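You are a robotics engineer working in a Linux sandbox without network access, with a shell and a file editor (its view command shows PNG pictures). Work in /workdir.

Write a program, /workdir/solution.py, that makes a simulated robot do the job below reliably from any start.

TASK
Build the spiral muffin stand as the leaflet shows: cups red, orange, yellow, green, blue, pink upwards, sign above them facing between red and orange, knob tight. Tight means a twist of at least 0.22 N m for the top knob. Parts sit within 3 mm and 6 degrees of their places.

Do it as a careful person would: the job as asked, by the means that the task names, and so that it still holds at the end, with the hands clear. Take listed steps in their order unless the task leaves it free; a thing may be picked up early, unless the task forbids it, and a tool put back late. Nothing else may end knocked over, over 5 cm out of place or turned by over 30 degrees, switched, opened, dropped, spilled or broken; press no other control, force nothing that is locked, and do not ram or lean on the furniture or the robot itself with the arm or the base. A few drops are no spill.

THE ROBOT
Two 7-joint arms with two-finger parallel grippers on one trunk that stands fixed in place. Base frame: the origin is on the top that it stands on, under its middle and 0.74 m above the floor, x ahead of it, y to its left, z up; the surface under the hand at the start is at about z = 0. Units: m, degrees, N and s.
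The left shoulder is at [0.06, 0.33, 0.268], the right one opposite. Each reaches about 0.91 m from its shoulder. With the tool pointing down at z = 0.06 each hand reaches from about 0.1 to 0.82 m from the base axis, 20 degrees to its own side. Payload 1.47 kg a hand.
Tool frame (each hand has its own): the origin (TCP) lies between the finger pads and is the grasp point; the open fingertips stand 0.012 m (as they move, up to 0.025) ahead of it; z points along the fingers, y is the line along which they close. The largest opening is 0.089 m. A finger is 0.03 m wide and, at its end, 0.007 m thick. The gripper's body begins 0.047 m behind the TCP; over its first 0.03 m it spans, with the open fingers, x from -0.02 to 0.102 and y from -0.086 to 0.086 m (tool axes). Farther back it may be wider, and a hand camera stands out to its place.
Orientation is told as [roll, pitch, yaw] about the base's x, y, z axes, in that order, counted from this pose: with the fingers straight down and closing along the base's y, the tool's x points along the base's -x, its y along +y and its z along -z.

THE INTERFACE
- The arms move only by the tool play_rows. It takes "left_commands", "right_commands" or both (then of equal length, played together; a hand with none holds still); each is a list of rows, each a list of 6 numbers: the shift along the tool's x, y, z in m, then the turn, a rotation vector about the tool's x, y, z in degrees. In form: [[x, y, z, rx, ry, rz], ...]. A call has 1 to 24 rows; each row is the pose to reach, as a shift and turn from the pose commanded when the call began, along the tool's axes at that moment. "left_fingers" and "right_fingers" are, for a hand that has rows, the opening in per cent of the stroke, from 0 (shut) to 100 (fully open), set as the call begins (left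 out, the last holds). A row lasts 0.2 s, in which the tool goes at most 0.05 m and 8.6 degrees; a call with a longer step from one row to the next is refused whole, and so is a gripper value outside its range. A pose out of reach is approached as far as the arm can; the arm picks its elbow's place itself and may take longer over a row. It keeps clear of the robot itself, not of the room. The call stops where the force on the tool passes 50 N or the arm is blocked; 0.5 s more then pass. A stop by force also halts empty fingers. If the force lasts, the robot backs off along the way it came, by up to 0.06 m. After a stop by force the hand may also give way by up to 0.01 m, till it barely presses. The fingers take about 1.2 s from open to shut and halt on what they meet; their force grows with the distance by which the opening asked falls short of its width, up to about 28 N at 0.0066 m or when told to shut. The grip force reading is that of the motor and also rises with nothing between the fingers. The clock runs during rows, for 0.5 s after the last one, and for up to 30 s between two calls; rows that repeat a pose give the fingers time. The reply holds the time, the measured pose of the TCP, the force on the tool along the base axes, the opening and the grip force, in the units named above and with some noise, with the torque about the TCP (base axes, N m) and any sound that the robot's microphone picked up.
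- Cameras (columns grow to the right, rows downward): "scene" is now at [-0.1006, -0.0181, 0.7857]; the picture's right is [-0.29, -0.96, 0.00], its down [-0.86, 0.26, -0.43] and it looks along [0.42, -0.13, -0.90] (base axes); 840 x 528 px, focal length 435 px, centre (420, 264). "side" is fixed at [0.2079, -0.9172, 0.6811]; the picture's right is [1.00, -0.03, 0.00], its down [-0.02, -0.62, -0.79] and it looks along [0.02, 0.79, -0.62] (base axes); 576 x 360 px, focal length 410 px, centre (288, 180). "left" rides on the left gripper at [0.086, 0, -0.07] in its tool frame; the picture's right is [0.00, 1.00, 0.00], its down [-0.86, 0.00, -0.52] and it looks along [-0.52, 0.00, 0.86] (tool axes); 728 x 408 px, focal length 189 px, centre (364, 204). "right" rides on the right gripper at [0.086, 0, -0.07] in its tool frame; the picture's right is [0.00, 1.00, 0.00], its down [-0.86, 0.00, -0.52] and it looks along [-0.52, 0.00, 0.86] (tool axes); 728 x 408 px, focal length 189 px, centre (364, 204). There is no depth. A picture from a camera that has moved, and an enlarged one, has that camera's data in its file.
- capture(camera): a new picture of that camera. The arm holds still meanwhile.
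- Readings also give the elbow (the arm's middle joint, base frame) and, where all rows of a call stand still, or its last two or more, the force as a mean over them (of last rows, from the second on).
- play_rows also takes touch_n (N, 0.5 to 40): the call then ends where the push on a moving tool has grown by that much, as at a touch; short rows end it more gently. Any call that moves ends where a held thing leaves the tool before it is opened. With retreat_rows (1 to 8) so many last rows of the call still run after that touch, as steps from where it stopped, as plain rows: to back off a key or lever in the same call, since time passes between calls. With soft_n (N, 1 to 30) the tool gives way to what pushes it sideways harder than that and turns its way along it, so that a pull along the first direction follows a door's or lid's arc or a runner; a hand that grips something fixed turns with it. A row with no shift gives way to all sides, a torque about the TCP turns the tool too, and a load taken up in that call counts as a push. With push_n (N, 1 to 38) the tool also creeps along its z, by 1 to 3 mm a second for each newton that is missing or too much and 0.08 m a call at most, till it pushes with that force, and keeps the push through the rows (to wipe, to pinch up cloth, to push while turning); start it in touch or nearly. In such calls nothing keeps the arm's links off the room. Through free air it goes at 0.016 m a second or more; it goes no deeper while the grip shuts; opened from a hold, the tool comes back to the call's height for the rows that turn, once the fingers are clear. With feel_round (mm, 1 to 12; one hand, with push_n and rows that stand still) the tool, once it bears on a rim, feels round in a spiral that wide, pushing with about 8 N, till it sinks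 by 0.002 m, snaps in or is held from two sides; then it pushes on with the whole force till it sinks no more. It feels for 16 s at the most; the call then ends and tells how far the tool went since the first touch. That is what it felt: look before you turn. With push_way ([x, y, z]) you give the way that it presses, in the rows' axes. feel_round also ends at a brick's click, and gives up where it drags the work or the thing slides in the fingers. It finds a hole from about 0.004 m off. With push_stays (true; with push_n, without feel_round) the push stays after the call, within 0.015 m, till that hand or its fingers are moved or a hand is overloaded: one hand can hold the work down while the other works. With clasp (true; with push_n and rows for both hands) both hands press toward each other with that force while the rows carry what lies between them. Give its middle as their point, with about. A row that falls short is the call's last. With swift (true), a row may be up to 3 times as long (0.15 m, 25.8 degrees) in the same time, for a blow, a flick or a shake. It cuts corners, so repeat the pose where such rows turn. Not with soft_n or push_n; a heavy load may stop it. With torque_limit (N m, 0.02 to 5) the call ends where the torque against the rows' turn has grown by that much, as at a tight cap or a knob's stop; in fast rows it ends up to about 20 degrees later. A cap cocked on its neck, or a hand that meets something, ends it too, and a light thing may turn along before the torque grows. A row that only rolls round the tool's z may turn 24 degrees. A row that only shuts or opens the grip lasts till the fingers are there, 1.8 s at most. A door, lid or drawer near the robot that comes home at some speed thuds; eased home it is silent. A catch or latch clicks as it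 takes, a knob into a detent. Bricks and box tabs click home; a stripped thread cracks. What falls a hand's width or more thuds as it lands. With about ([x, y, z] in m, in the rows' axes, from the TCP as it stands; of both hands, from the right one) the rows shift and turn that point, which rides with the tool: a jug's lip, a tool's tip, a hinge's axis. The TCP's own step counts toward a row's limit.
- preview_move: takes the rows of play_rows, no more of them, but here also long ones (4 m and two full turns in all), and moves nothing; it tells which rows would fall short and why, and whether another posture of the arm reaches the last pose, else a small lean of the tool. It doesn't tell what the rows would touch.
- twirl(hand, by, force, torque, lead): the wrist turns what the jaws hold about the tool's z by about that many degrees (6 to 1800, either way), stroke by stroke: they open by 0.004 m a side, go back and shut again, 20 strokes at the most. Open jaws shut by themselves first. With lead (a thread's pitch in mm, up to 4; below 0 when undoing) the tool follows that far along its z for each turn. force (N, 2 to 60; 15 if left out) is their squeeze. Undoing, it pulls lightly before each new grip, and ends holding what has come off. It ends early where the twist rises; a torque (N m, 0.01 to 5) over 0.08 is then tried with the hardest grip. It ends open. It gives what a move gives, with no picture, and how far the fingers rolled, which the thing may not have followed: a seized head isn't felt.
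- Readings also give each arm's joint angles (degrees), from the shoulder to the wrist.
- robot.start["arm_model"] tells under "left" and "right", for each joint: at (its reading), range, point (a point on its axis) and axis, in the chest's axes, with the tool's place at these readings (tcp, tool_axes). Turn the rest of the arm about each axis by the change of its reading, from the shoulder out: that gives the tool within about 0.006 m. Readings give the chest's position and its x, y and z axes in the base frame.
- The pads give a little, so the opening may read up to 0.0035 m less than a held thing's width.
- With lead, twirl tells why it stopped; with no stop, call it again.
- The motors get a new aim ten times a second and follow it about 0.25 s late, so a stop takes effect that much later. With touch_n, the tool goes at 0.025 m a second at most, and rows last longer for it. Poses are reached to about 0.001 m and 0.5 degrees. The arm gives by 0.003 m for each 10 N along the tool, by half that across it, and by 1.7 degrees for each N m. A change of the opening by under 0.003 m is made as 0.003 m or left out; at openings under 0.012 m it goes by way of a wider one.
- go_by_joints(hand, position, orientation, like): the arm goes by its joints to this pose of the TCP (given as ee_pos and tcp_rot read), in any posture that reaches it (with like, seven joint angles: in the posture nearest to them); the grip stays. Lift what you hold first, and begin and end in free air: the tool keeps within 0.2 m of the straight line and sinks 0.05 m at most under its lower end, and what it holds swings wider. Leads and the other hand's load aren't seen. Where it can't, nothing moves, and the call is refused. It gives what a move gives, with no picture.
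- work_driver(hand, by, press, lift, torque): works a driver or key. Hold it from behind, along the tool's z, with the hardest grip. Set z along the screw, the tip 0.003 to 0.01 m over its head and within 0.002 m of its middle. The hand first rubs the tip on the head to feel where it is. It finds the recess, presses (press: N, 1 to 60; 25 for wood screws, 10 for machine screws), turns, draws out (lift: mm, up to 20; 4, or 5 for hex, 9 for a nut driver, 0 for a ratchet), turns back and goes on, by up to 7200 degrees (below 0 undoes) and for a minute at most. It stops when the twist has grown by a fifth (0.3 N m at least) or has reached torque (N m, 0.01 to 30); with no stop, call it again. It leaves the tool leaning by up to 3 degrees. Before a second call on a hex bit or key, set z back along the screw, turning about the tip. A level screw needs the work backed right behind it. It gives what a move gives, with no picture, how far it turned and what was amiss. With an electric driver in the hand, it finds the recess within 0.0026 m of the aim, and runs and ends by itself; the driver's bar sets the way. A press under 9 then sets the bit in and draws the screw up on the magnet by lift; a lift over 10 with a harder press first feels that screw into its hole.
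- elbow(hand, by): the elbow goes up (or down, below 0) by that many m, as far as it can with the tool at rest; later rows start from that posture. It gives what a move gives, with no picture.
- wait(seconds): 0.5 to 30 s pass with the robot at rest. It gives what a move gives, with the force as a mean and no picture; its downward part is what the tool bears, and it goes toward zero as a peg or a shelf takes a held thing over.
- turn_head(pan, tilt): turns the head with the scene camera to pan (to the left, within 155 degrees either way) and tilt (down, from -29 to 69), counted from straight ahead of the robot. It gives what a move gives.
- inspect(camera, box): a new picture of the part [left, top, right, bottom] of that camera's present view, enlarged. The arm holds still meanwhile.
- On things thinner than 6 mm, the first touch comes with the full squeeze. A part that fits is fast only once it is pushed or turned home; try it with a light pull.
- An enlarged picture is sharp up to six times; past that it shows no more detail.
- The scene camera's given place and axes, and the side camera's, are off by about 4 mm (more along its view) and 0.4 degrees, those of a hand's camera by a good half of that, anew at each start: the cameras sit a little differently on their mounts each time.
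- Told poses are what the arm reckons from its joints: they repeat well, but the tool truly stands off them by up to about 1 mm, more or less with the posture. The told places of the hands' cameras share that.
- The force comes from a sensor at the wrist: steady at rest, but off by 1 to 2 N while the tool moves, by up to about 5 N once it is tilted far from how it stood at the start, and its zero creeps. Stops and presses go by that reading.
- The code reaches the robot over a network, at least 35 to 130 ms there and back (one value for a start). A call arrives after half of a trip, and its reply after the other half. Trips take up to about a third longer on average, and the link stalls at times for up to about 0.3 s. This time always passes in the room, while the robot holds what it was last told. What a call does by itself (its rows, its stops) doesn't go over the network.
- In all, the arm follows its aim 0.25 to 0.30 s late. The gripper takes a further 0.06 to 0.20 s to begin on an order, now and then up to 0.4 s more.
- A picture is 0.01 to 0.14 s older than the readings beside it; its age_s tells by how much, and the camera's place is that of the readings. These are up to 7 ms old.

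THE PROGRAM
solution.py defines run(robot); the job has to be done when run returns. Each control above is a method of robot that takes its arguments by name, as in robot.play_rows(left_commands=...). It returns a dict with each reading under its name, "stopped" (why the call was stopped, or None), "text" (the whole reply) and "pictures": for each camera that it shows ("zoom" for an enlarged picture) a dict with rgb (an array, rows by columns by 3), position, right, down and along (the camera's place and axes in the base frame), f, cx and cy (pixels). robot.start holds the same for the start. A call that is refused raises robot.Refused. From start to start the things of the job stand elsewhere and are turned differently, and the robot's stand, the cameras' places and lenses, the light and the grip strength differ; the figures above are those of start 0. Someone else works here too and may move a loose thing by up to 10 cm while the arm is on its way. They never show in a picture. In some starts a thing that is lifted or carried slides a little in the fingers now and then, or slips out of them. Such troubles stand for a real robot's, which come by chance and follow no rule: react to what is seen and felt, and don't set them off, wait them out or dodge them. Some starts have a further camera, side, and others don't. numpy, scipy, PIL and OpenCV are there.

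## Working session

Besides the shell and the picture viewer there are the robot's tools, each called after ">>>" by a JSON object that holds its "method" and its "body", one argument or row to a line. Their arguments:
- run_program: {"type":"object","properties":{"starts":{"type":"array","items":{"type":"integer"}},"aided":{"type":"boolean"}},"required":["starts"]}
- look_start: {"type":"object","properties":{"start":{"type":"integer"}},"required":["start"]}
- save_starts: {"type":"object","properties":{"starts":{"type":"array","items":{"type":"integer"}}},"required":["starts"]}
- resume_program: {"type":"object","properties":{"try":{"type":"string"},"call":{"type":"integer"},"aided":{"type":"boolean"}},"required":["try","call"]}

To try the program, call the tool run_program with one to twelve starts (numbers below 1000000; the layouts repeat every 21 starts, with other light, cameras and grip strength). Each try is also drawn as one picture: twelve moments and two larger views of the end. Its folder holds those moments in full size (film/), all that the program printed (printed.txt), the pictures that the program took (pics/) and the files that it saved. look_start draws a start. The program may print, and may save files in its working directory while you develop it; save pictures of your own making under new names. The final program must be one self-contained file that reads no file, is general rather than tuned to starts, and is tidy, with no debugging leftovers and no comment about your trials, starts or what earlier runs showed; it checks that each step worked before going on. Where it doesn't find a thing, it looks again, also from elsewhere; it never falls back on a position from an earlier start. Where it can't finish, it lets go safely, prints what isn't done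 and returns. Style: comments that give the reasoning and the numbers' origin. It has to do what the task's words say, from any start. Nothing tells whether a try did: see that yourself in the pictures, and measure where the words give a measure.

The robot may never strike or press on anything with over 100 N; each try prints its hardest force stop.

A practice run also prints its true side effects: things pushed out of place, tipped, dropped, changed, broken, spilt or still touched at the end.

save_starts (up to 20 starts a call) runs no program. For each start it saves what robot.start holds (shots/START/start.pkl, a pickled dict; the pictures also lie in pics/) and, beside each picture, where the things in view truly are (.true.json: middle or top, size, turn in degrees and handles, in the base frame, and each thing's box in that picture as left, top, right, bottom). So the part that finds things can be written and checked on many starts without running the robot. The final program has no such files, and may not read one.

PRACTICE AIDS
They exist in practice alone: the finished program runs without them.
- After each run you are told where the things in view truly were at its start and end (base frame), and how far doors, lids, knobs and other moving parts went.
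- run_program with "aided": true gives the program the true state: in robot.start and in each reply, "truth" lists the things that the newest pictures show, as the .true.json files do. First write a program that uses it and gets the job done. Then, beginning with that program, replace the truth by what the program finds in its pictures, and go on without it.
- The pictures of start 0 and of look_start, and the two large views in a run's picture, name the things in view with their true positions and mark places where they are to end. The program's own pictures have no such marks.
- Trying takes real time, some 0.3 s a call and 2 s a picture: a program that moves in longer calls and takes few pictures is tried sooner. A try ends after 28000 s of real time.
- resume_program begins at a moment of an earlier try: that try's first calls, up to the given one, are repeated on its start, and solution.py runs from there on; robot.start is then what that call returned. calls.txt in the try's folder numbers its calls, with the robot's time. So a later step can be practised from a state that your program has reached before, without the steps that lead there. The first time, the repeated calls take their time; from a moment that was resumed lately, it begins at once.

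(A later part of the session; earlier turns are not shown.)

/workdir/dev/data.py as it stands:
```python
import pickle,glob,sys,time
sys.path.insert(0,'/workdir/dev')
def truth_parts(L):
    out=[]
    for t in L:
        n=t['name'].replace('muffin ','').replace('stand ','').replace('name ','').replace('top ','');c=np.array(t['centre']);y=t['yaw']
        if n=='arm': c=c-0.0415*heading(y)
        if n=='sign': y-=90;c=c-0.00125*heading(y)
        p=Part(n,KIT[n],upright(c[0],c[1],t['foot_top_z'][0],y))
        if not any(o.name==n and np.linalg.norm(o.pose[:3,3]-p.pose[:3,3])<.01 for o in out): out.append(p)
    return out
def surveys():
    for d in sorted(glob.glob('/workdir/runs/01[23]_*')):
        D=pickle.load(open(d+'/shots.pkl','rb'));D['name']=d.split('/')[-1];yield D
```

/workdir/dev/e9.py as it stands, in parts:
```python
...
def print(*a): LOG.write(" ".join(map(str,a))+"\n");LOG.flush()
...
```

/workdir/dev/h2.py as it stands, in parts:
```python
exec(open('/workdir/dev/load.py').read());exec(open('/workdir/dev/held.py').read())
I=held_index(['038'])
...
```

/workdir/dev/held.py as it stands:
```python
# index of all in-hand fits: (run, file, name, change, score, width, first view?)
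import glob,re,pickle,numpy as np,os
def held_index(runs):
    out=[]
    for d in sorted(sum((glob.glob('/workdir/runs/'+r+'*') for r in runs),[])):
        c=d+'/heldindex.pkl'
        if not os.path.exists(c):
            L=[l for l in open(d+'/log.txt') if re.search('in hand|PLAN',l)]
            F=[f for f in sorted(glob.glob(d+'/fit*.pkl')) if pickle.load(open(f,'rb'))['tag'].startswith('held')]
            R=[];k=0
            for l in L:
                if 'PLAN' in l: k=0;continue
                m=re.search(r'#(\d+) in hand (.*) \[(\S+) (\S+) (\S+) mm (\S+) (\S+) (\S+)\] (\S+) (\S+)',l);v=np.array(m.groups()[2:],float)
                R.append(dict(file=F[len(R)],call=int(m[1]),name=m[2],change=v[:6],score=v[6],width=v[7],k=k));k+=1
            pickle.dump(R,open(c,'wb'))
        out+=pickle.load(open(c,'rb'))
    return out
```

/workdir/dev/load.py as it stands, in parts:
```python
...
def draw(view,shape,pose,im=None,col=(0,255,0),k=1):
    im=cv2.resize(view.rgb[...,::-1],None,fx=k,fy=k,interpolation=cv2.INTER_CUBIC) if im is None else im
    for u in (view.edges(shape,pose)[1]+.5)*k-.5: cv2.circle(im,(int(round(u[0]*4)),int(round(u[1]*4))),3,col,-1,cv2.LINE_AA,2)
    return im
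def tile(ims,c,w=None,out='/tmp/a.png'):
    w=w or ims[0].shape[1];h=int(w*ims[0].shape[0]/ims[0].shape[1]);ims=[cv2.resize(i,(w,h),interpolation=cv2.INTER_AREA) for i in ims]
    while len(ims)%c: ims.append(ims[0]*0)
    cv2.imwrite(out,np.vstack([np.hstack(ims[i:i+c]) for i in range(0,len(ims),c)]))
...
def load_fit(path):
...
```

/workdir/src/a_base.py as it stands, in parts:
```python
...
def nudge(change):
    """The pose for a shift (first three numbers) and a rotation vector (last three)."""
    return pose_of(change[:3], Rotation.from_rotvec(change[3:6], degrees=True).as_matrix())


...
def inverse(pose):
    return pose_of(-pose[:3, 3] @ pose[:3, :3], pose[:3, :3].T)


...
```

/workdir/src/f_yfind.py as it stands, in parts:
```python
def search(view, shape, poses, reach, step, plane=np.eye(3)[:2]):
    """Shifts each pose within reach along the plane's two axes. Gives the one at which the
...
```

```bash
cd /workdir; cat > dev/h3.py <<'E'
exec(open('/workdir/dev/load.py').read());exec(open('/workdir/dev/held.py').read())
import sys
I=held_index(['038'])
ims=[]
for i in eval(sys.argv[1]):
    r=I[i];D=load_fit(r['file']);c=r['change']*[.001,.001,.001,1,1,1];fr=D['pose']@inverse(nudge(c));v=D['views'][0]
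    im=draw(v,D['shape'],fr,col=(0,0,255));im=draw(v,D['shape'],D['pose'],im)
    cv2.putText(im,'%d %s'%(i,r['name']),(3,16),0,.6,(0,255,255),2);ims+=[v.rgb[...,::-1].copy(),im]
tile(ims,2)
E
python dev/h3.py "[32,33,327,169]"
```

```text
(no output)
```

View /tmp/a.png

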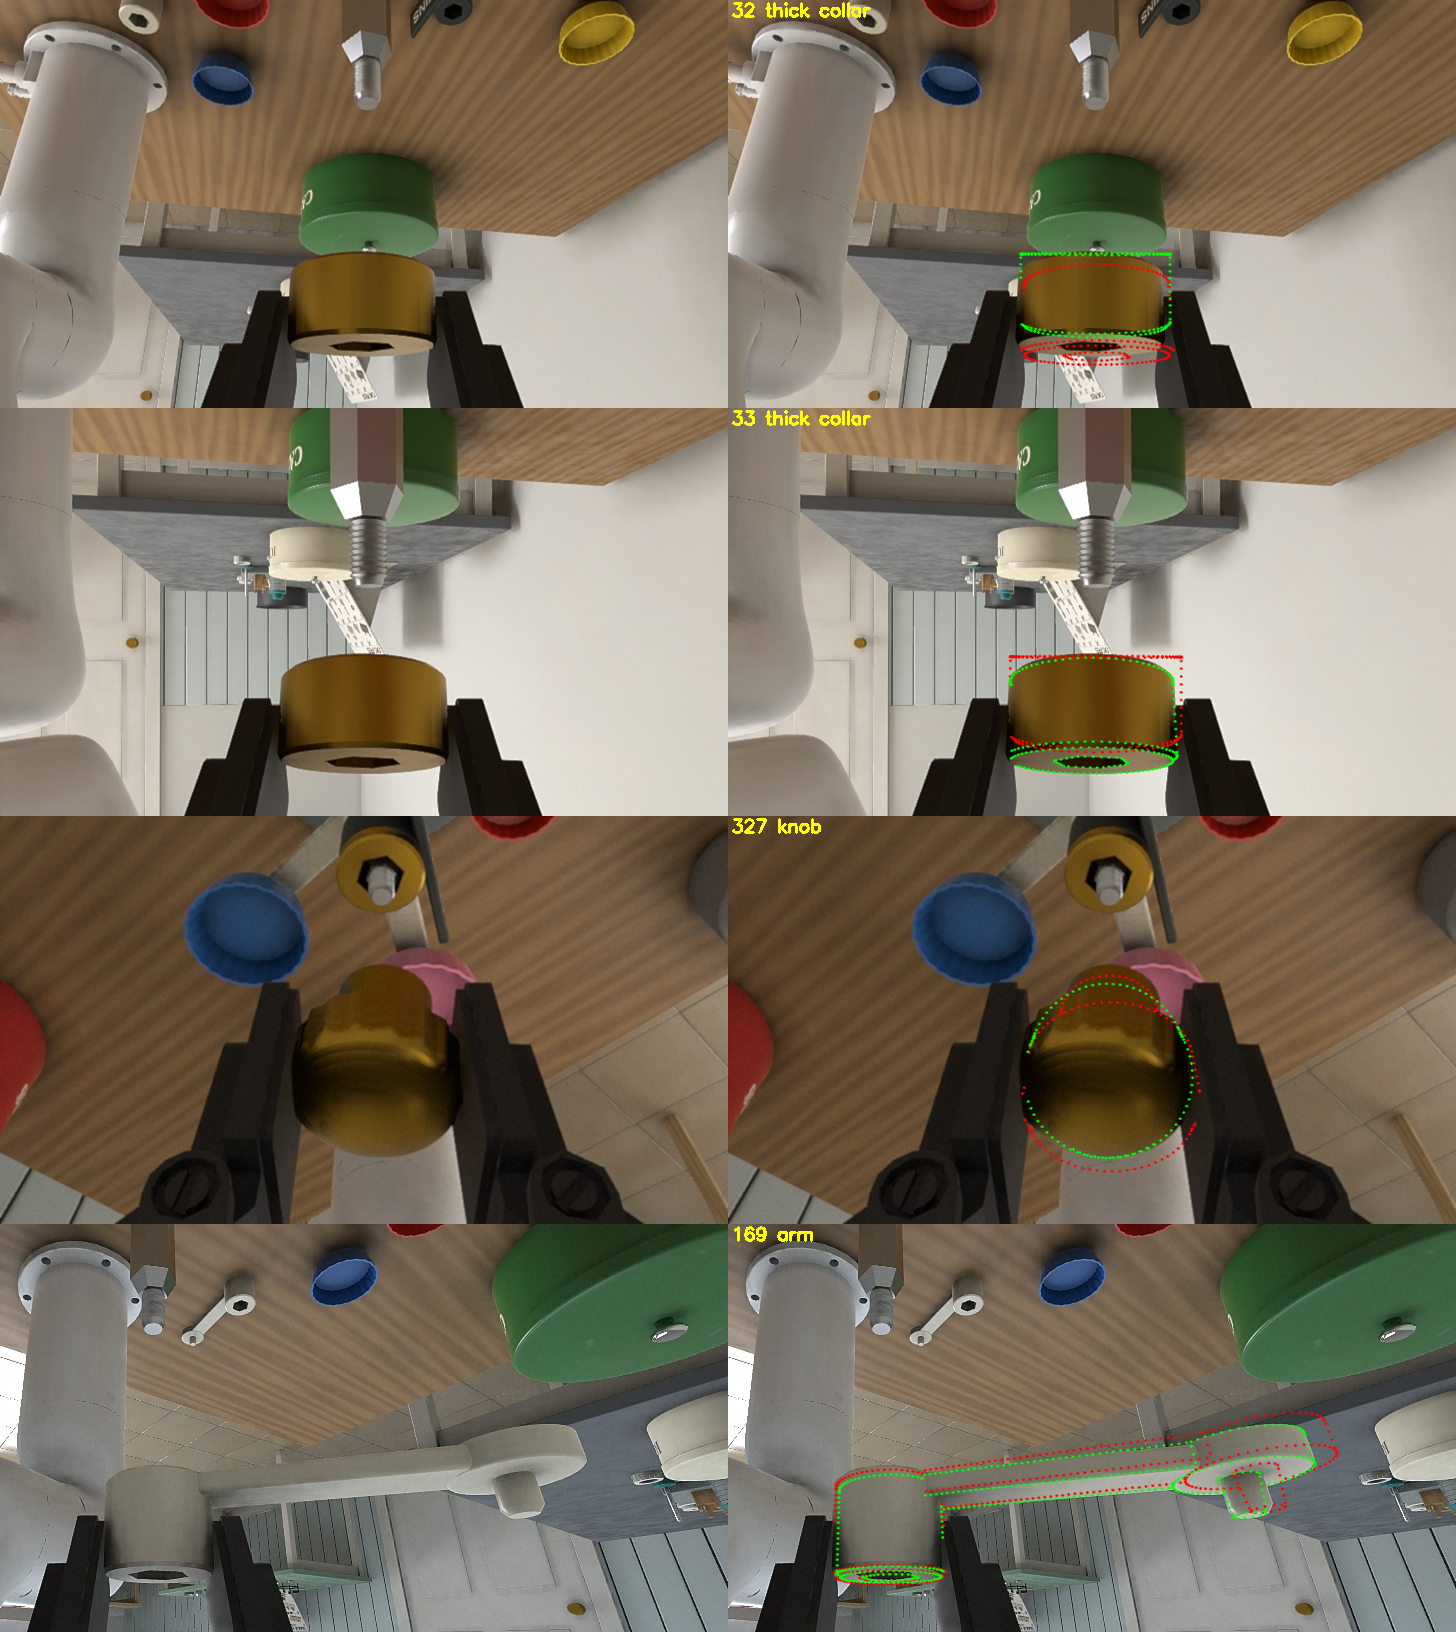

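```bash
cd /workdir; grep -H "in hand.*TRUE" runs/*/log.txt | python -c "
import sys,re,numpy as np,collections
n=collections.Counter()
for l in sys.stdin:
    m=re.search(r'TRUE\((\S+) (\S+) (\S+) y(\S+)\)',l);v=np.array(m.groups(),float);n[l[5:8]]+=1
    if np.linalg.norm(v[:3])>2.2: print(l[5:].replace('/log.txt','').strip()[:170])
print(n)"; grep -n -A8 "#202 in hand" runs/038_start37/log.txt | cut -c1-170; sed -n '/#16[0-9] /p' runs/038_start34/log.txt | cut -c1-150 | head -30
```

```text
017_start9: 511.0 #339 in hand arm [0.08 -0.35 0.38 mm -0.01 0.13 0.00] 0.5227 0.0299 TRUE(-0.3 -0.6 -5.9 y0.9)
021_start14: 284.1 #183 in hand arm [0.60 -0.39 0.06 mm -0.01 0.05 0.05] 0.5412 0.0296 TRUE(0.5 2.3 0.0 y-0.4)
021_start14: 442.7 #296 in hand arm [0.80 0.12 0.06 mm 0.02 0.10 0.12] 0.5661 0.0296 TRUE(2.4 -0.6 0.3 y0.4)
021_start14: 507.5 #347 in hand arm [-0.33 0.34 0.04 mm 0.01 0.12 0.13] 0.5064 0.03 TRUE(1.3 -2.1 -0.2 y0.4)
021_start14: 827.0 #567 in hand red cup [-0.29 1.06 -0.06 mm 0.01 -0.30 -0.00] 0.6623 0.0572 TRUE(2.4 -1.4 0.5 y0.0)
021_start14: 980.8 #685 in hand green cup [-0.26 -0.78 -0.17 mm 0.03 -0.01 -0.00] 0.759 0.0576 TRUE(-0.0 2.2 0.4 y0.0)
Counter({'017': 42, '021': 41})
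100: 287.5 #202 in hand arm [5.79 0.34 -0.96 mm 0.04 1.41 0.11] 0.4977 0.0292 
101- 290.5 #204 in hand arm [-0.24 0.08 0.12 mm 0.06 -0.01 0.05] 0.6237 0.0292 
102- 290.5 #204 line up arm [-1.49 -0.97 0.16 mm 0.00 0.00 0.05] 0.8764 0.9451
103- 294.9 #207   run 0.2422 [0.1 -0.1 1] [0.02 0 -0.01] touch
104- 294.9 #207 TROUBLE the arm has missed the post
105- 298.2 #209 route left [[26, 41, 48, 61, 10, 83, 96], [44, 17, 41, 18, 0, 128, 126], [-7, 24, -5, 52, 10, 137, 76], [-29, 36, 14, 95, 24, 77, 42]]
106- 314.3 #218   run 0.002199 [-0.2 -0.3 0.6] [0.09 -0.1 0.03] touch
107- 317.0 #220 route left [[-29, 36, 13, 95, 24, 77, 42], [-32, 9, 8, 112, 26, 89, 38], [25, -54, 45, 121, -16, 102, 55], [28, -35, 30, 112, 4, 90, 55]]
108- 324.6 #226 route left [[27, -35, 30, 112, 5, 90, 55], [-90, -20, 0, 55, 0, 145, 0]]
 213.3 #160   feel 0.2279 [-2.4 -1.5 7.2] [0.03 0.15 0.07]
 214.3 #161   feel 0.2279 [-0.8 -1.2 6.4] [0.04 0.08 0.04]
 215.3 #162   feel 0.2279 [-0.2 0.8 5.7] [0.13 0.03 0]
 218.0 #164   feel 0.2279 [1.9 1 2.9] [0.06 -0.01 0.02]
 219.0 #165   feel 0.2279 [-0.9 -0.3 5.3] [0.07 0.06 0.04]
 220.0 #166   feel 0.2279 [-1.9 -0.7 7.2] [0.09 0.1 0.05]
 221.0 #167   feel 0.2279 [0.2 -0.3 6.4] [0.08 0.03 0.03]
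 221.0 #167 TROUBLE the arm does not go onto the post
 224.8 #169 route right [[8, -38, 15, 139, 49, 79, 85], [6, 40, -10, 85, -8, 92, -21]]
```

```bash
cd /workdir; for d in runs/038*; do echo $(basename $d); awk '/PLAN/{for(i=1;i<=NF;i++) if($i=="left"||$i=="right") h=$i; k=0} /in hand/{ if(k==0){ s=$0; sub(/.*\[/,"",s); split(s,a," "); y[h]=y[h] sprintf(" %.1f",a[2]); x[h]=x[h] sprintf(" %.1f",a[1])}; k++} END{for(h in y) print "  ",h,"y:",y[h]}' $d/log.txt; done
```

```text
038_start24
   left y:  -0.2 -0.3 -0.1 0.3 -0.2 -0.5 0.1 0.4 -0.0 -0.4 0.3 -0.1 -0.2
   right y:  1.5 1.4 1.2
038_start26
   left y:  -0.5 0.3 -0.1 -0.1 -0.1 -0.1
   right y:  -0.3 0.8 -0.9 -1.0 -1.2 -0.6 -1.2 -1.2 1.4 -1.8 -1.4
038_start32
   left y:  -0.3 0.1 0.4
   right y:  0.1 0.2 -0.3 -0.2 -0.8 -1.0 -0.7 -1.0 1.3 1.1 1.0 -0.2 0.5 -0.3
038_start34
   left y:  -0.2 0.4 -0.2 0.3 -0.2 -0.1 -0.1
   right y:  -0.2 0.2 0.4 0.9 0.9 -0.9 0.6 -0.8 0.9 -1.5
038_start36
   left y:  0.2 0.2 0.1 -0.2 -0.1 -0.1 0.4 -0.9 0.5 -0.5
   right y:  1.2 0.8 1.5 0.6 -1.1 1.1
038_start37
   left y:  0.3 -0.5
   right y:  1.3 0.0 1.3 0.3 0.3 0.1 -0.2 0.2 1.4 0.8 0.5 -1.5 1.1 -0.3 -1.3
038_start38
   left y:  0.6 0.2 -0.1 0.1 -0.2 -0.1 0.7 0.1
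   right y:  1.3 -1.1 0.6 0.7 -1.4 0.8 -0.5 0.9
038_start40
   left y:  0.0 0.3 0.6 0.3
   right y:  0.3 0.6 0.1 0.3 -0.6 0.8 0.7 0.7 0.7 0.7 -0.2 1.4
038_start43
   left y:  -0.2 -0.2 -0.2 0.3 -0.1 -0.5 0.2 -0.4 -0.3 -0.2 -0.4 -0.3 -0.5 -0.2 -0.1
   right y:  -0.6
038_start46
   left y:  0.1 -0.1 -0.3 -0.3 0.1 -0.1 -0.0 -0.3 0.3 -0.1 -0.1 -0.1 0.1
   right y:  0.8 -1.2 -0.6 -0.4
038_start49
   left y:  -0.5 -0.0 -0.0 0.4 0.3 -0.3 -0.1 -0.1 0.2 -0.1 0.0 -0.2 -0.1 -0.1
   right y:  -0.1 1.5
038_start54
   left y:  -0.1 -0.2 0.0 -0.1 0.5 -0.7 0.2 -0.1
   right y:  0.7 1.1 0.0 0.2 1.2 0.6 0.5 1.4
```

```bash
cd /workdir; python dev/h3.py "[170,168,203]"; grep -n -B12 -A3 "#202 in hand" runs/038_start37/log.txt | cut -c1-170
```

```text
88- 236.5 #170   feel 0.03966 [-0.3 0.3 2.9] [-0.02 0.07 -0.06]
89- 237.5 #171   feel 0.03966 [-0.3 0.2 2.9] [-0.01 0.06 -0.07]
90- 238.6 #172   feel 0.03966 [-0.2 0.2 2.9] [-0.02 0.07 -0.06]
91- 239.6 #173   feel 0.03966 [-0.2 0.3 2.9] [-0.02 0.06 -0.06]
92- 242.4 #176 seat arm [0.27 -0.22 -0.22 mm 0.00 0.62 -0.36] 0.9149 
93- 245.6 #177 PLAN arm left 1.522 <189.0 -32.7 0.0 y-131.9 l0.0> grasp [-0.2106 -0.5785 -0.788]
94- 257.6 #178 route right [[-12, -30, -3, 131, 29, 104, 53], [-30, -20, 0, 55, 0, 145, 0]]
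95- 260.7 #180 route left [[-86, -20, -1, 55, -1, 145, 2], [-72, -41, -1, 34, 20, 138, 23], [46, 13, 27, 110, 2, 96, 13], [54, 28, 16, 105, -2, 86, 10]]
96- 272.1 #190 locate arm <189.2 -31.8 0.0 y-132.1 l0.0> 0.9095 moved [-0.83 -0.39 0.00 mm 0.00 0.00 -0.23] 
97- 275.1 #192 locate arm <189.4 -31.9 0.0 y-132.2 l0.0> 0.8678 moved [-0.05 0.13 0.00 mm 0.00 0.00 -0.12] 
98- 279.5 #194 gripped 0.0296 27.8 [-0.2 0.1 0.3] off [0.18 -0.71 -0.29 mm -0.16 -0.00 0.31]
99- 280.9 #195 route left [[53, 28, 17, 105, -2, 86, 9], [45, 15, 19, 73, 3, 94, 103], [27, 42, 49, 60, 7, 84, 98]]
100: 287.5 #202 in hand arm [5.79 0.34 -0.96 mm 0.04 1.41 0.11] 0.4977 0.0292 
101- 290.5 #204 in hand arm [-0.24 0.08 0.12 mm 0.06 -0.01 0.05] 0.6237 0.0292 
102- 290.5 #204 line up arm [-1.49 -0.97 0.16 mm 0.00 0.00 0.05] 0.8764 0.9451
103- 294.9 #207   run 0.2422 [0.1 -0.1 1] [0.02 0 -0.01] touch
```

View /tmp/a.png

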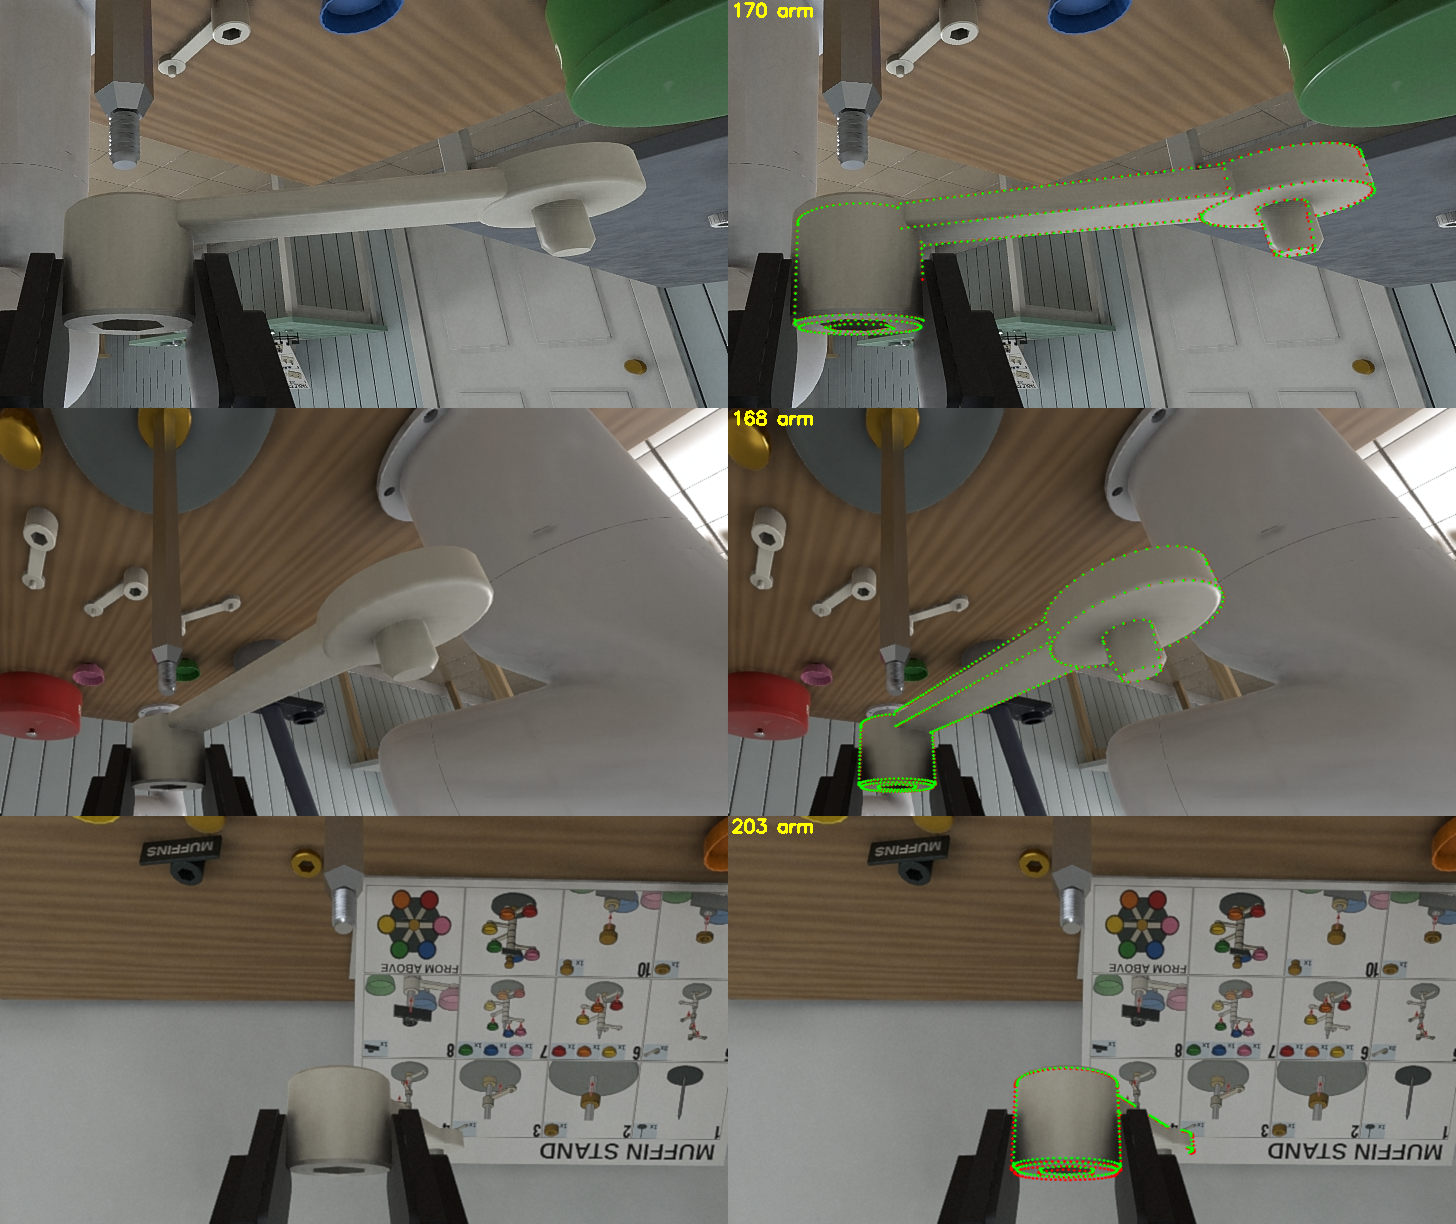

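```bash
cd /workdir; for s in "34 167" "26 368" "36 374" "46 556" "32 732"; do set -- $s; echo "=== $1"; awk -v n=$2 '/PLAN/{buf=""} {buf=buf "\n" $0} $0 ~ "#" n " TROUBLE"{print buf; exit}' runs/038_start$1/log.txt | grep -v route | cut -c1-135 | awk '/feel/{c++; if(c>4) next} {print}'; done; python - <<'E'
exec(open('/workdir/dev/held.py').read())
I=held_index(['038'])
for i,r in enumerate(I):
    for s,n in (("34",167),("26",368),("46",556)):
        if r['file'].split('/')[-2].endswith('t'+s) and n-60<r['call']<n: print(i,s,r['call'],r['name'])
E
```

```text
=== 34

 150.7 #112 PLAN arm right 1.655 <165.3 83.6 0.0 y78.6 l0.0> grasp [-0.4716 0.3957 -0.788]
 165.2 #119 locate arm <162.9 82.2 0.0 y78.2 l0.0> 0.7877 moved [-1.82 2.12 0.00 mm 0.00 0.00 -0.35] 
 167.4 #121 locate arm <162.9 82.3 0.0 y78.2 l0.0> 0.7524 moved [0.07 0.02 0.00 mm 0.00 0.00 0.02] 
 171.8 #123 gripped 0.0291 27.5 [0 0.5 0.1] off [-0.57 0.33 -0.09 mm 0.15 -0.50 0.19]
 177.8 #130 in hand arm [-0.12 0.22 -0.62 mm 0.01 0.10 0.01] 0.5949 0.0291 
 180.9 #132 in hand arm [-0.03 0.01 -0.27 mm -0.00 0.17 0.11] 0.6333 0.0291 
 180.9 #132 line up arm [0.07 0.63 -0.27 mm 0.00 0.00 -0.44] 0.9479 0.8728
 186.5 #135   run 0.2282 [-0.1 -0.1 -0.3] [0.05 0.09 0.05] 
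 187.5 #136   feel 0.2279 [-1 -0.9 4] [0.09 0.17 0.07]
 188.6 #137   feel 0.2278 [-0.3 -1.2 5.8] [0.09 0.14 0.06]
 189.6 #138   feel 0.2279 [0.2 1.3 5.3] [0.14 0.09 0.03]
 191.6 #140   feel 0.2279 [0.3 0.6 2.4] [0.04 0.08 0.05]
 221.0 #167 TROUBLE the arm does not go onto the post
=== 26

 439.0 #308 PLAN arm right 2.173 <119.7 -229.4 0.0 y88.1 l0.0> grasp [-0.4716 0.3957 -0.788]
 452.2 #317 locate arm <117.8 -229.9 0.0 y88.3 l0.0> 0.8341 moved [-0.54 1.87 0.00 mm 0.00 0.00 0.15] 
 454.6 #319 locate arm <117.9 -229.8 0.0 y88.3 l0.0> 0.706 moved [0.10 -0.04 0.00 mm 0.00 0.00 0.04] 
 459.0 #321 gripped 0.0295 27.7 [0.6 1.6 2.1] off [-0.04 0.25 0.26 mm -0.07 -0.00 -0.22]
 467.4 #329 in hand arm [0.10 -1.00 -0.16 mm -0.03 0.19 0.21] 0.5855 0.0295 
 470.4 #331 in hand arm [0.01 -0.11 -0.08 mm -0.01 0.12 0.17] 0.5885 0.0295 
 470.4 #331 line up arm [0.09 0.28 0.26 mm 0.00 0.00 0.01] 0.8381 0.8653
 476.0 #334   run 0.2285 [0 -0.1 0.7] [0.14 -0.06 0.12] touch
 477.0 #335   feel 0.2284 [-0.3 -1.6 4.5] [0.08 -0.12 0.1]
 478.0 #336   feel 0.2284 [-0.2 -1.6 4.6] [0.1 -0.11 0.11]
 479.0 #337   feel 0.2284 [0 -0.7 5.8] [0.11 -0.13 0.12]
 481.0 #339   feel 0.2284 [-0.2 -0.7 2.9] [0.12 -0.08 0.12]
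 513.1 #368 TROUBLE the arm does not go onto the post
=== 36

 522.6 #364 PLAN arm right 3.235 <427.8 193.5 0.0 y133.4 l0.0> grasp [0.309 0 -0.9511]
 545.7 #370 locate arm <432.2 185.9 0.0 y133.9 l0.0> 0.4751 moved [-8.51 2.04 0.00 mm 0.00 0.00 0.50] 
 547.9 #372 locate arm <432.7 185.0 0.0 y133.9 l0.0> 0.4871 moved [-0.97 0.21 0.00 mm 0.00 0.00 -0.06] 
 552.4 #374 gripped 0.0255 25.6 [-0.3 0.4 0.5] off [0.03 0.28 -0.39 mm 0.32 -0.30 0.07]
 552.4 #374 TROUBLE the fingers did not close on the arm
=== 46

 700.4 #495 PLAN orange cup left 2.174 <451.3 418.3 0.0 y0.0 l0.0> grasp [-0.342 0 -0.9397]
 711.5 #498    swing off left [101 -7 -45 82 -6 135 3] [96 -6 -40 82 -6 135 2]
 713.5 #499    swing off left [105 7 -107 90 10 117 51] [100 11 -105 90 13 118 48]
 714.9 #500    swing off left [106 14 -136 94 18 109 74] [98 16 -131 93 20 110 72]
 716.2 #501    swing off left [107 20 -165 97 26 101 96] [99 22 -160 97 28 102 94]
 717.5 #502    swing off left [107 34 -150 123 40 86 95] [101 36 -147 122 42 88 92]
 720.3 #507 locate orange cup <451.9 419.5 0.0 y150.0 l0.0> 0.8926 moved [0.16 -1.35 0.00 mm 0.00 0.00 0.00] 
 722.5 #509 locate orange cup <452.0 419.1 0.0 y150.0 l0.0> 0.7867 moved [-0.31 0.28 0.00 mm 0.00 0.00 0.00] 
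 727.4 #511 gripped 0.0576 27.8 [0.2 -0.5 1.3] off [0.28 0.22 -0.03 mm -0.06 -0.20 0.38]
 733.7 #514    swing off left [115 25 -146 153 44 48 87] [108 28 -140 152 48 51 84]
 735.7 #515    swing off left [58 34 -141 138 39 93 106] [54 36 -138 138 41 95 104]
 752.5 #525 in hand orange cup [-0.05 -0.35 -0.17 mm -0.01 -0.01 0.00] 0.5 0.0564 
 755.8 #527 in hand orange cup [-0.03 -0.09 -0.24 mm -0.01 0.05 -0.00] 0.4533 0.0564 
 755.8 #527 line up orange cup [2.49 -1.66 -0.75 mm 0.00 0.00 0.20] 0.8312 0.8667
 761.6 #531   run 0.07791 [0.1 0 1.5] [0.08 0.05 0.02] touch
 765.8 #534   run 0.07781 [0.1 -0.1 1.7] [0.04 0.07 0.02] touch
 769.7 #537   run 0.07781 [0 -0.3 1.3] [0.07 0.04 0.01] touch
 773.7 #540   run 0.07781 [0 -0.2 1.2] [0.11 0.03 0] touch
 777.6 #543   run 0.07771 [0.3 0 1.6] [0.04 0.08 0.04] touch
 781.8 #546   run 0.07771 [-0.3 -0.1 1.5] [0.07 0 0] touch
 785.9 #549   run 0.07751 [0.1 -0.2 1.7] [0.07 0.05 0.02] touch
 787.0 #550   feel 0.07751 [0 -0.5 1.6] [0.07 0.05 0.02]
 788.0 #551   feel 0.07751 [-0.1 -0.4 1.7] [0.06 0.03 0]
 789.0 #552   feel 0.07711 [0.1 0.3 2.8] [0.09 0.06 0.02]
 790.0 #553   feel 0.07711 [0.2 0 2.6] [0.1 0.07 0.03]
 793.0 #556 TROUBLE the orange cup does not go onto its peg
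=== 32

1042.3 #717 PLAN blue cup left 2.051 <179.2 -375.2 0.0 y0.0 l0.0> grasp [0.2962 -0.171 -0.9397]
1060.8 #728    REFUSED swing left [25 37 39 54 -10 81 -46] [55 61 38 59 -15 61 -69]
1063.8 #732 TROUBLE the left hand can't get down to its place
42 26 329 arm
43 26 331 arm
101 34 130 arm
102 34 132 arm
311 46 525 orange cup
312 46 527 orange cup
```

```bash
cd /workdir; python dev/h3.py "[43,102,312]"; grep -l "locate arm" /dev/null; python - <<'E'
import glob,pickle
for f in sorted(glob.glob('/workdir/runs/038_start36/fit*.pkl')):
    D=pickle.load(open(f,'rb'))
    if D['tag']=='locate arm' and abs(D['pose'][0,3]-.432)<.002: print(f)
E
```

```text
/workdir/runs/038_start36/fit060.pkl
/workdir/runs/038_start36/fit061.pkl
```

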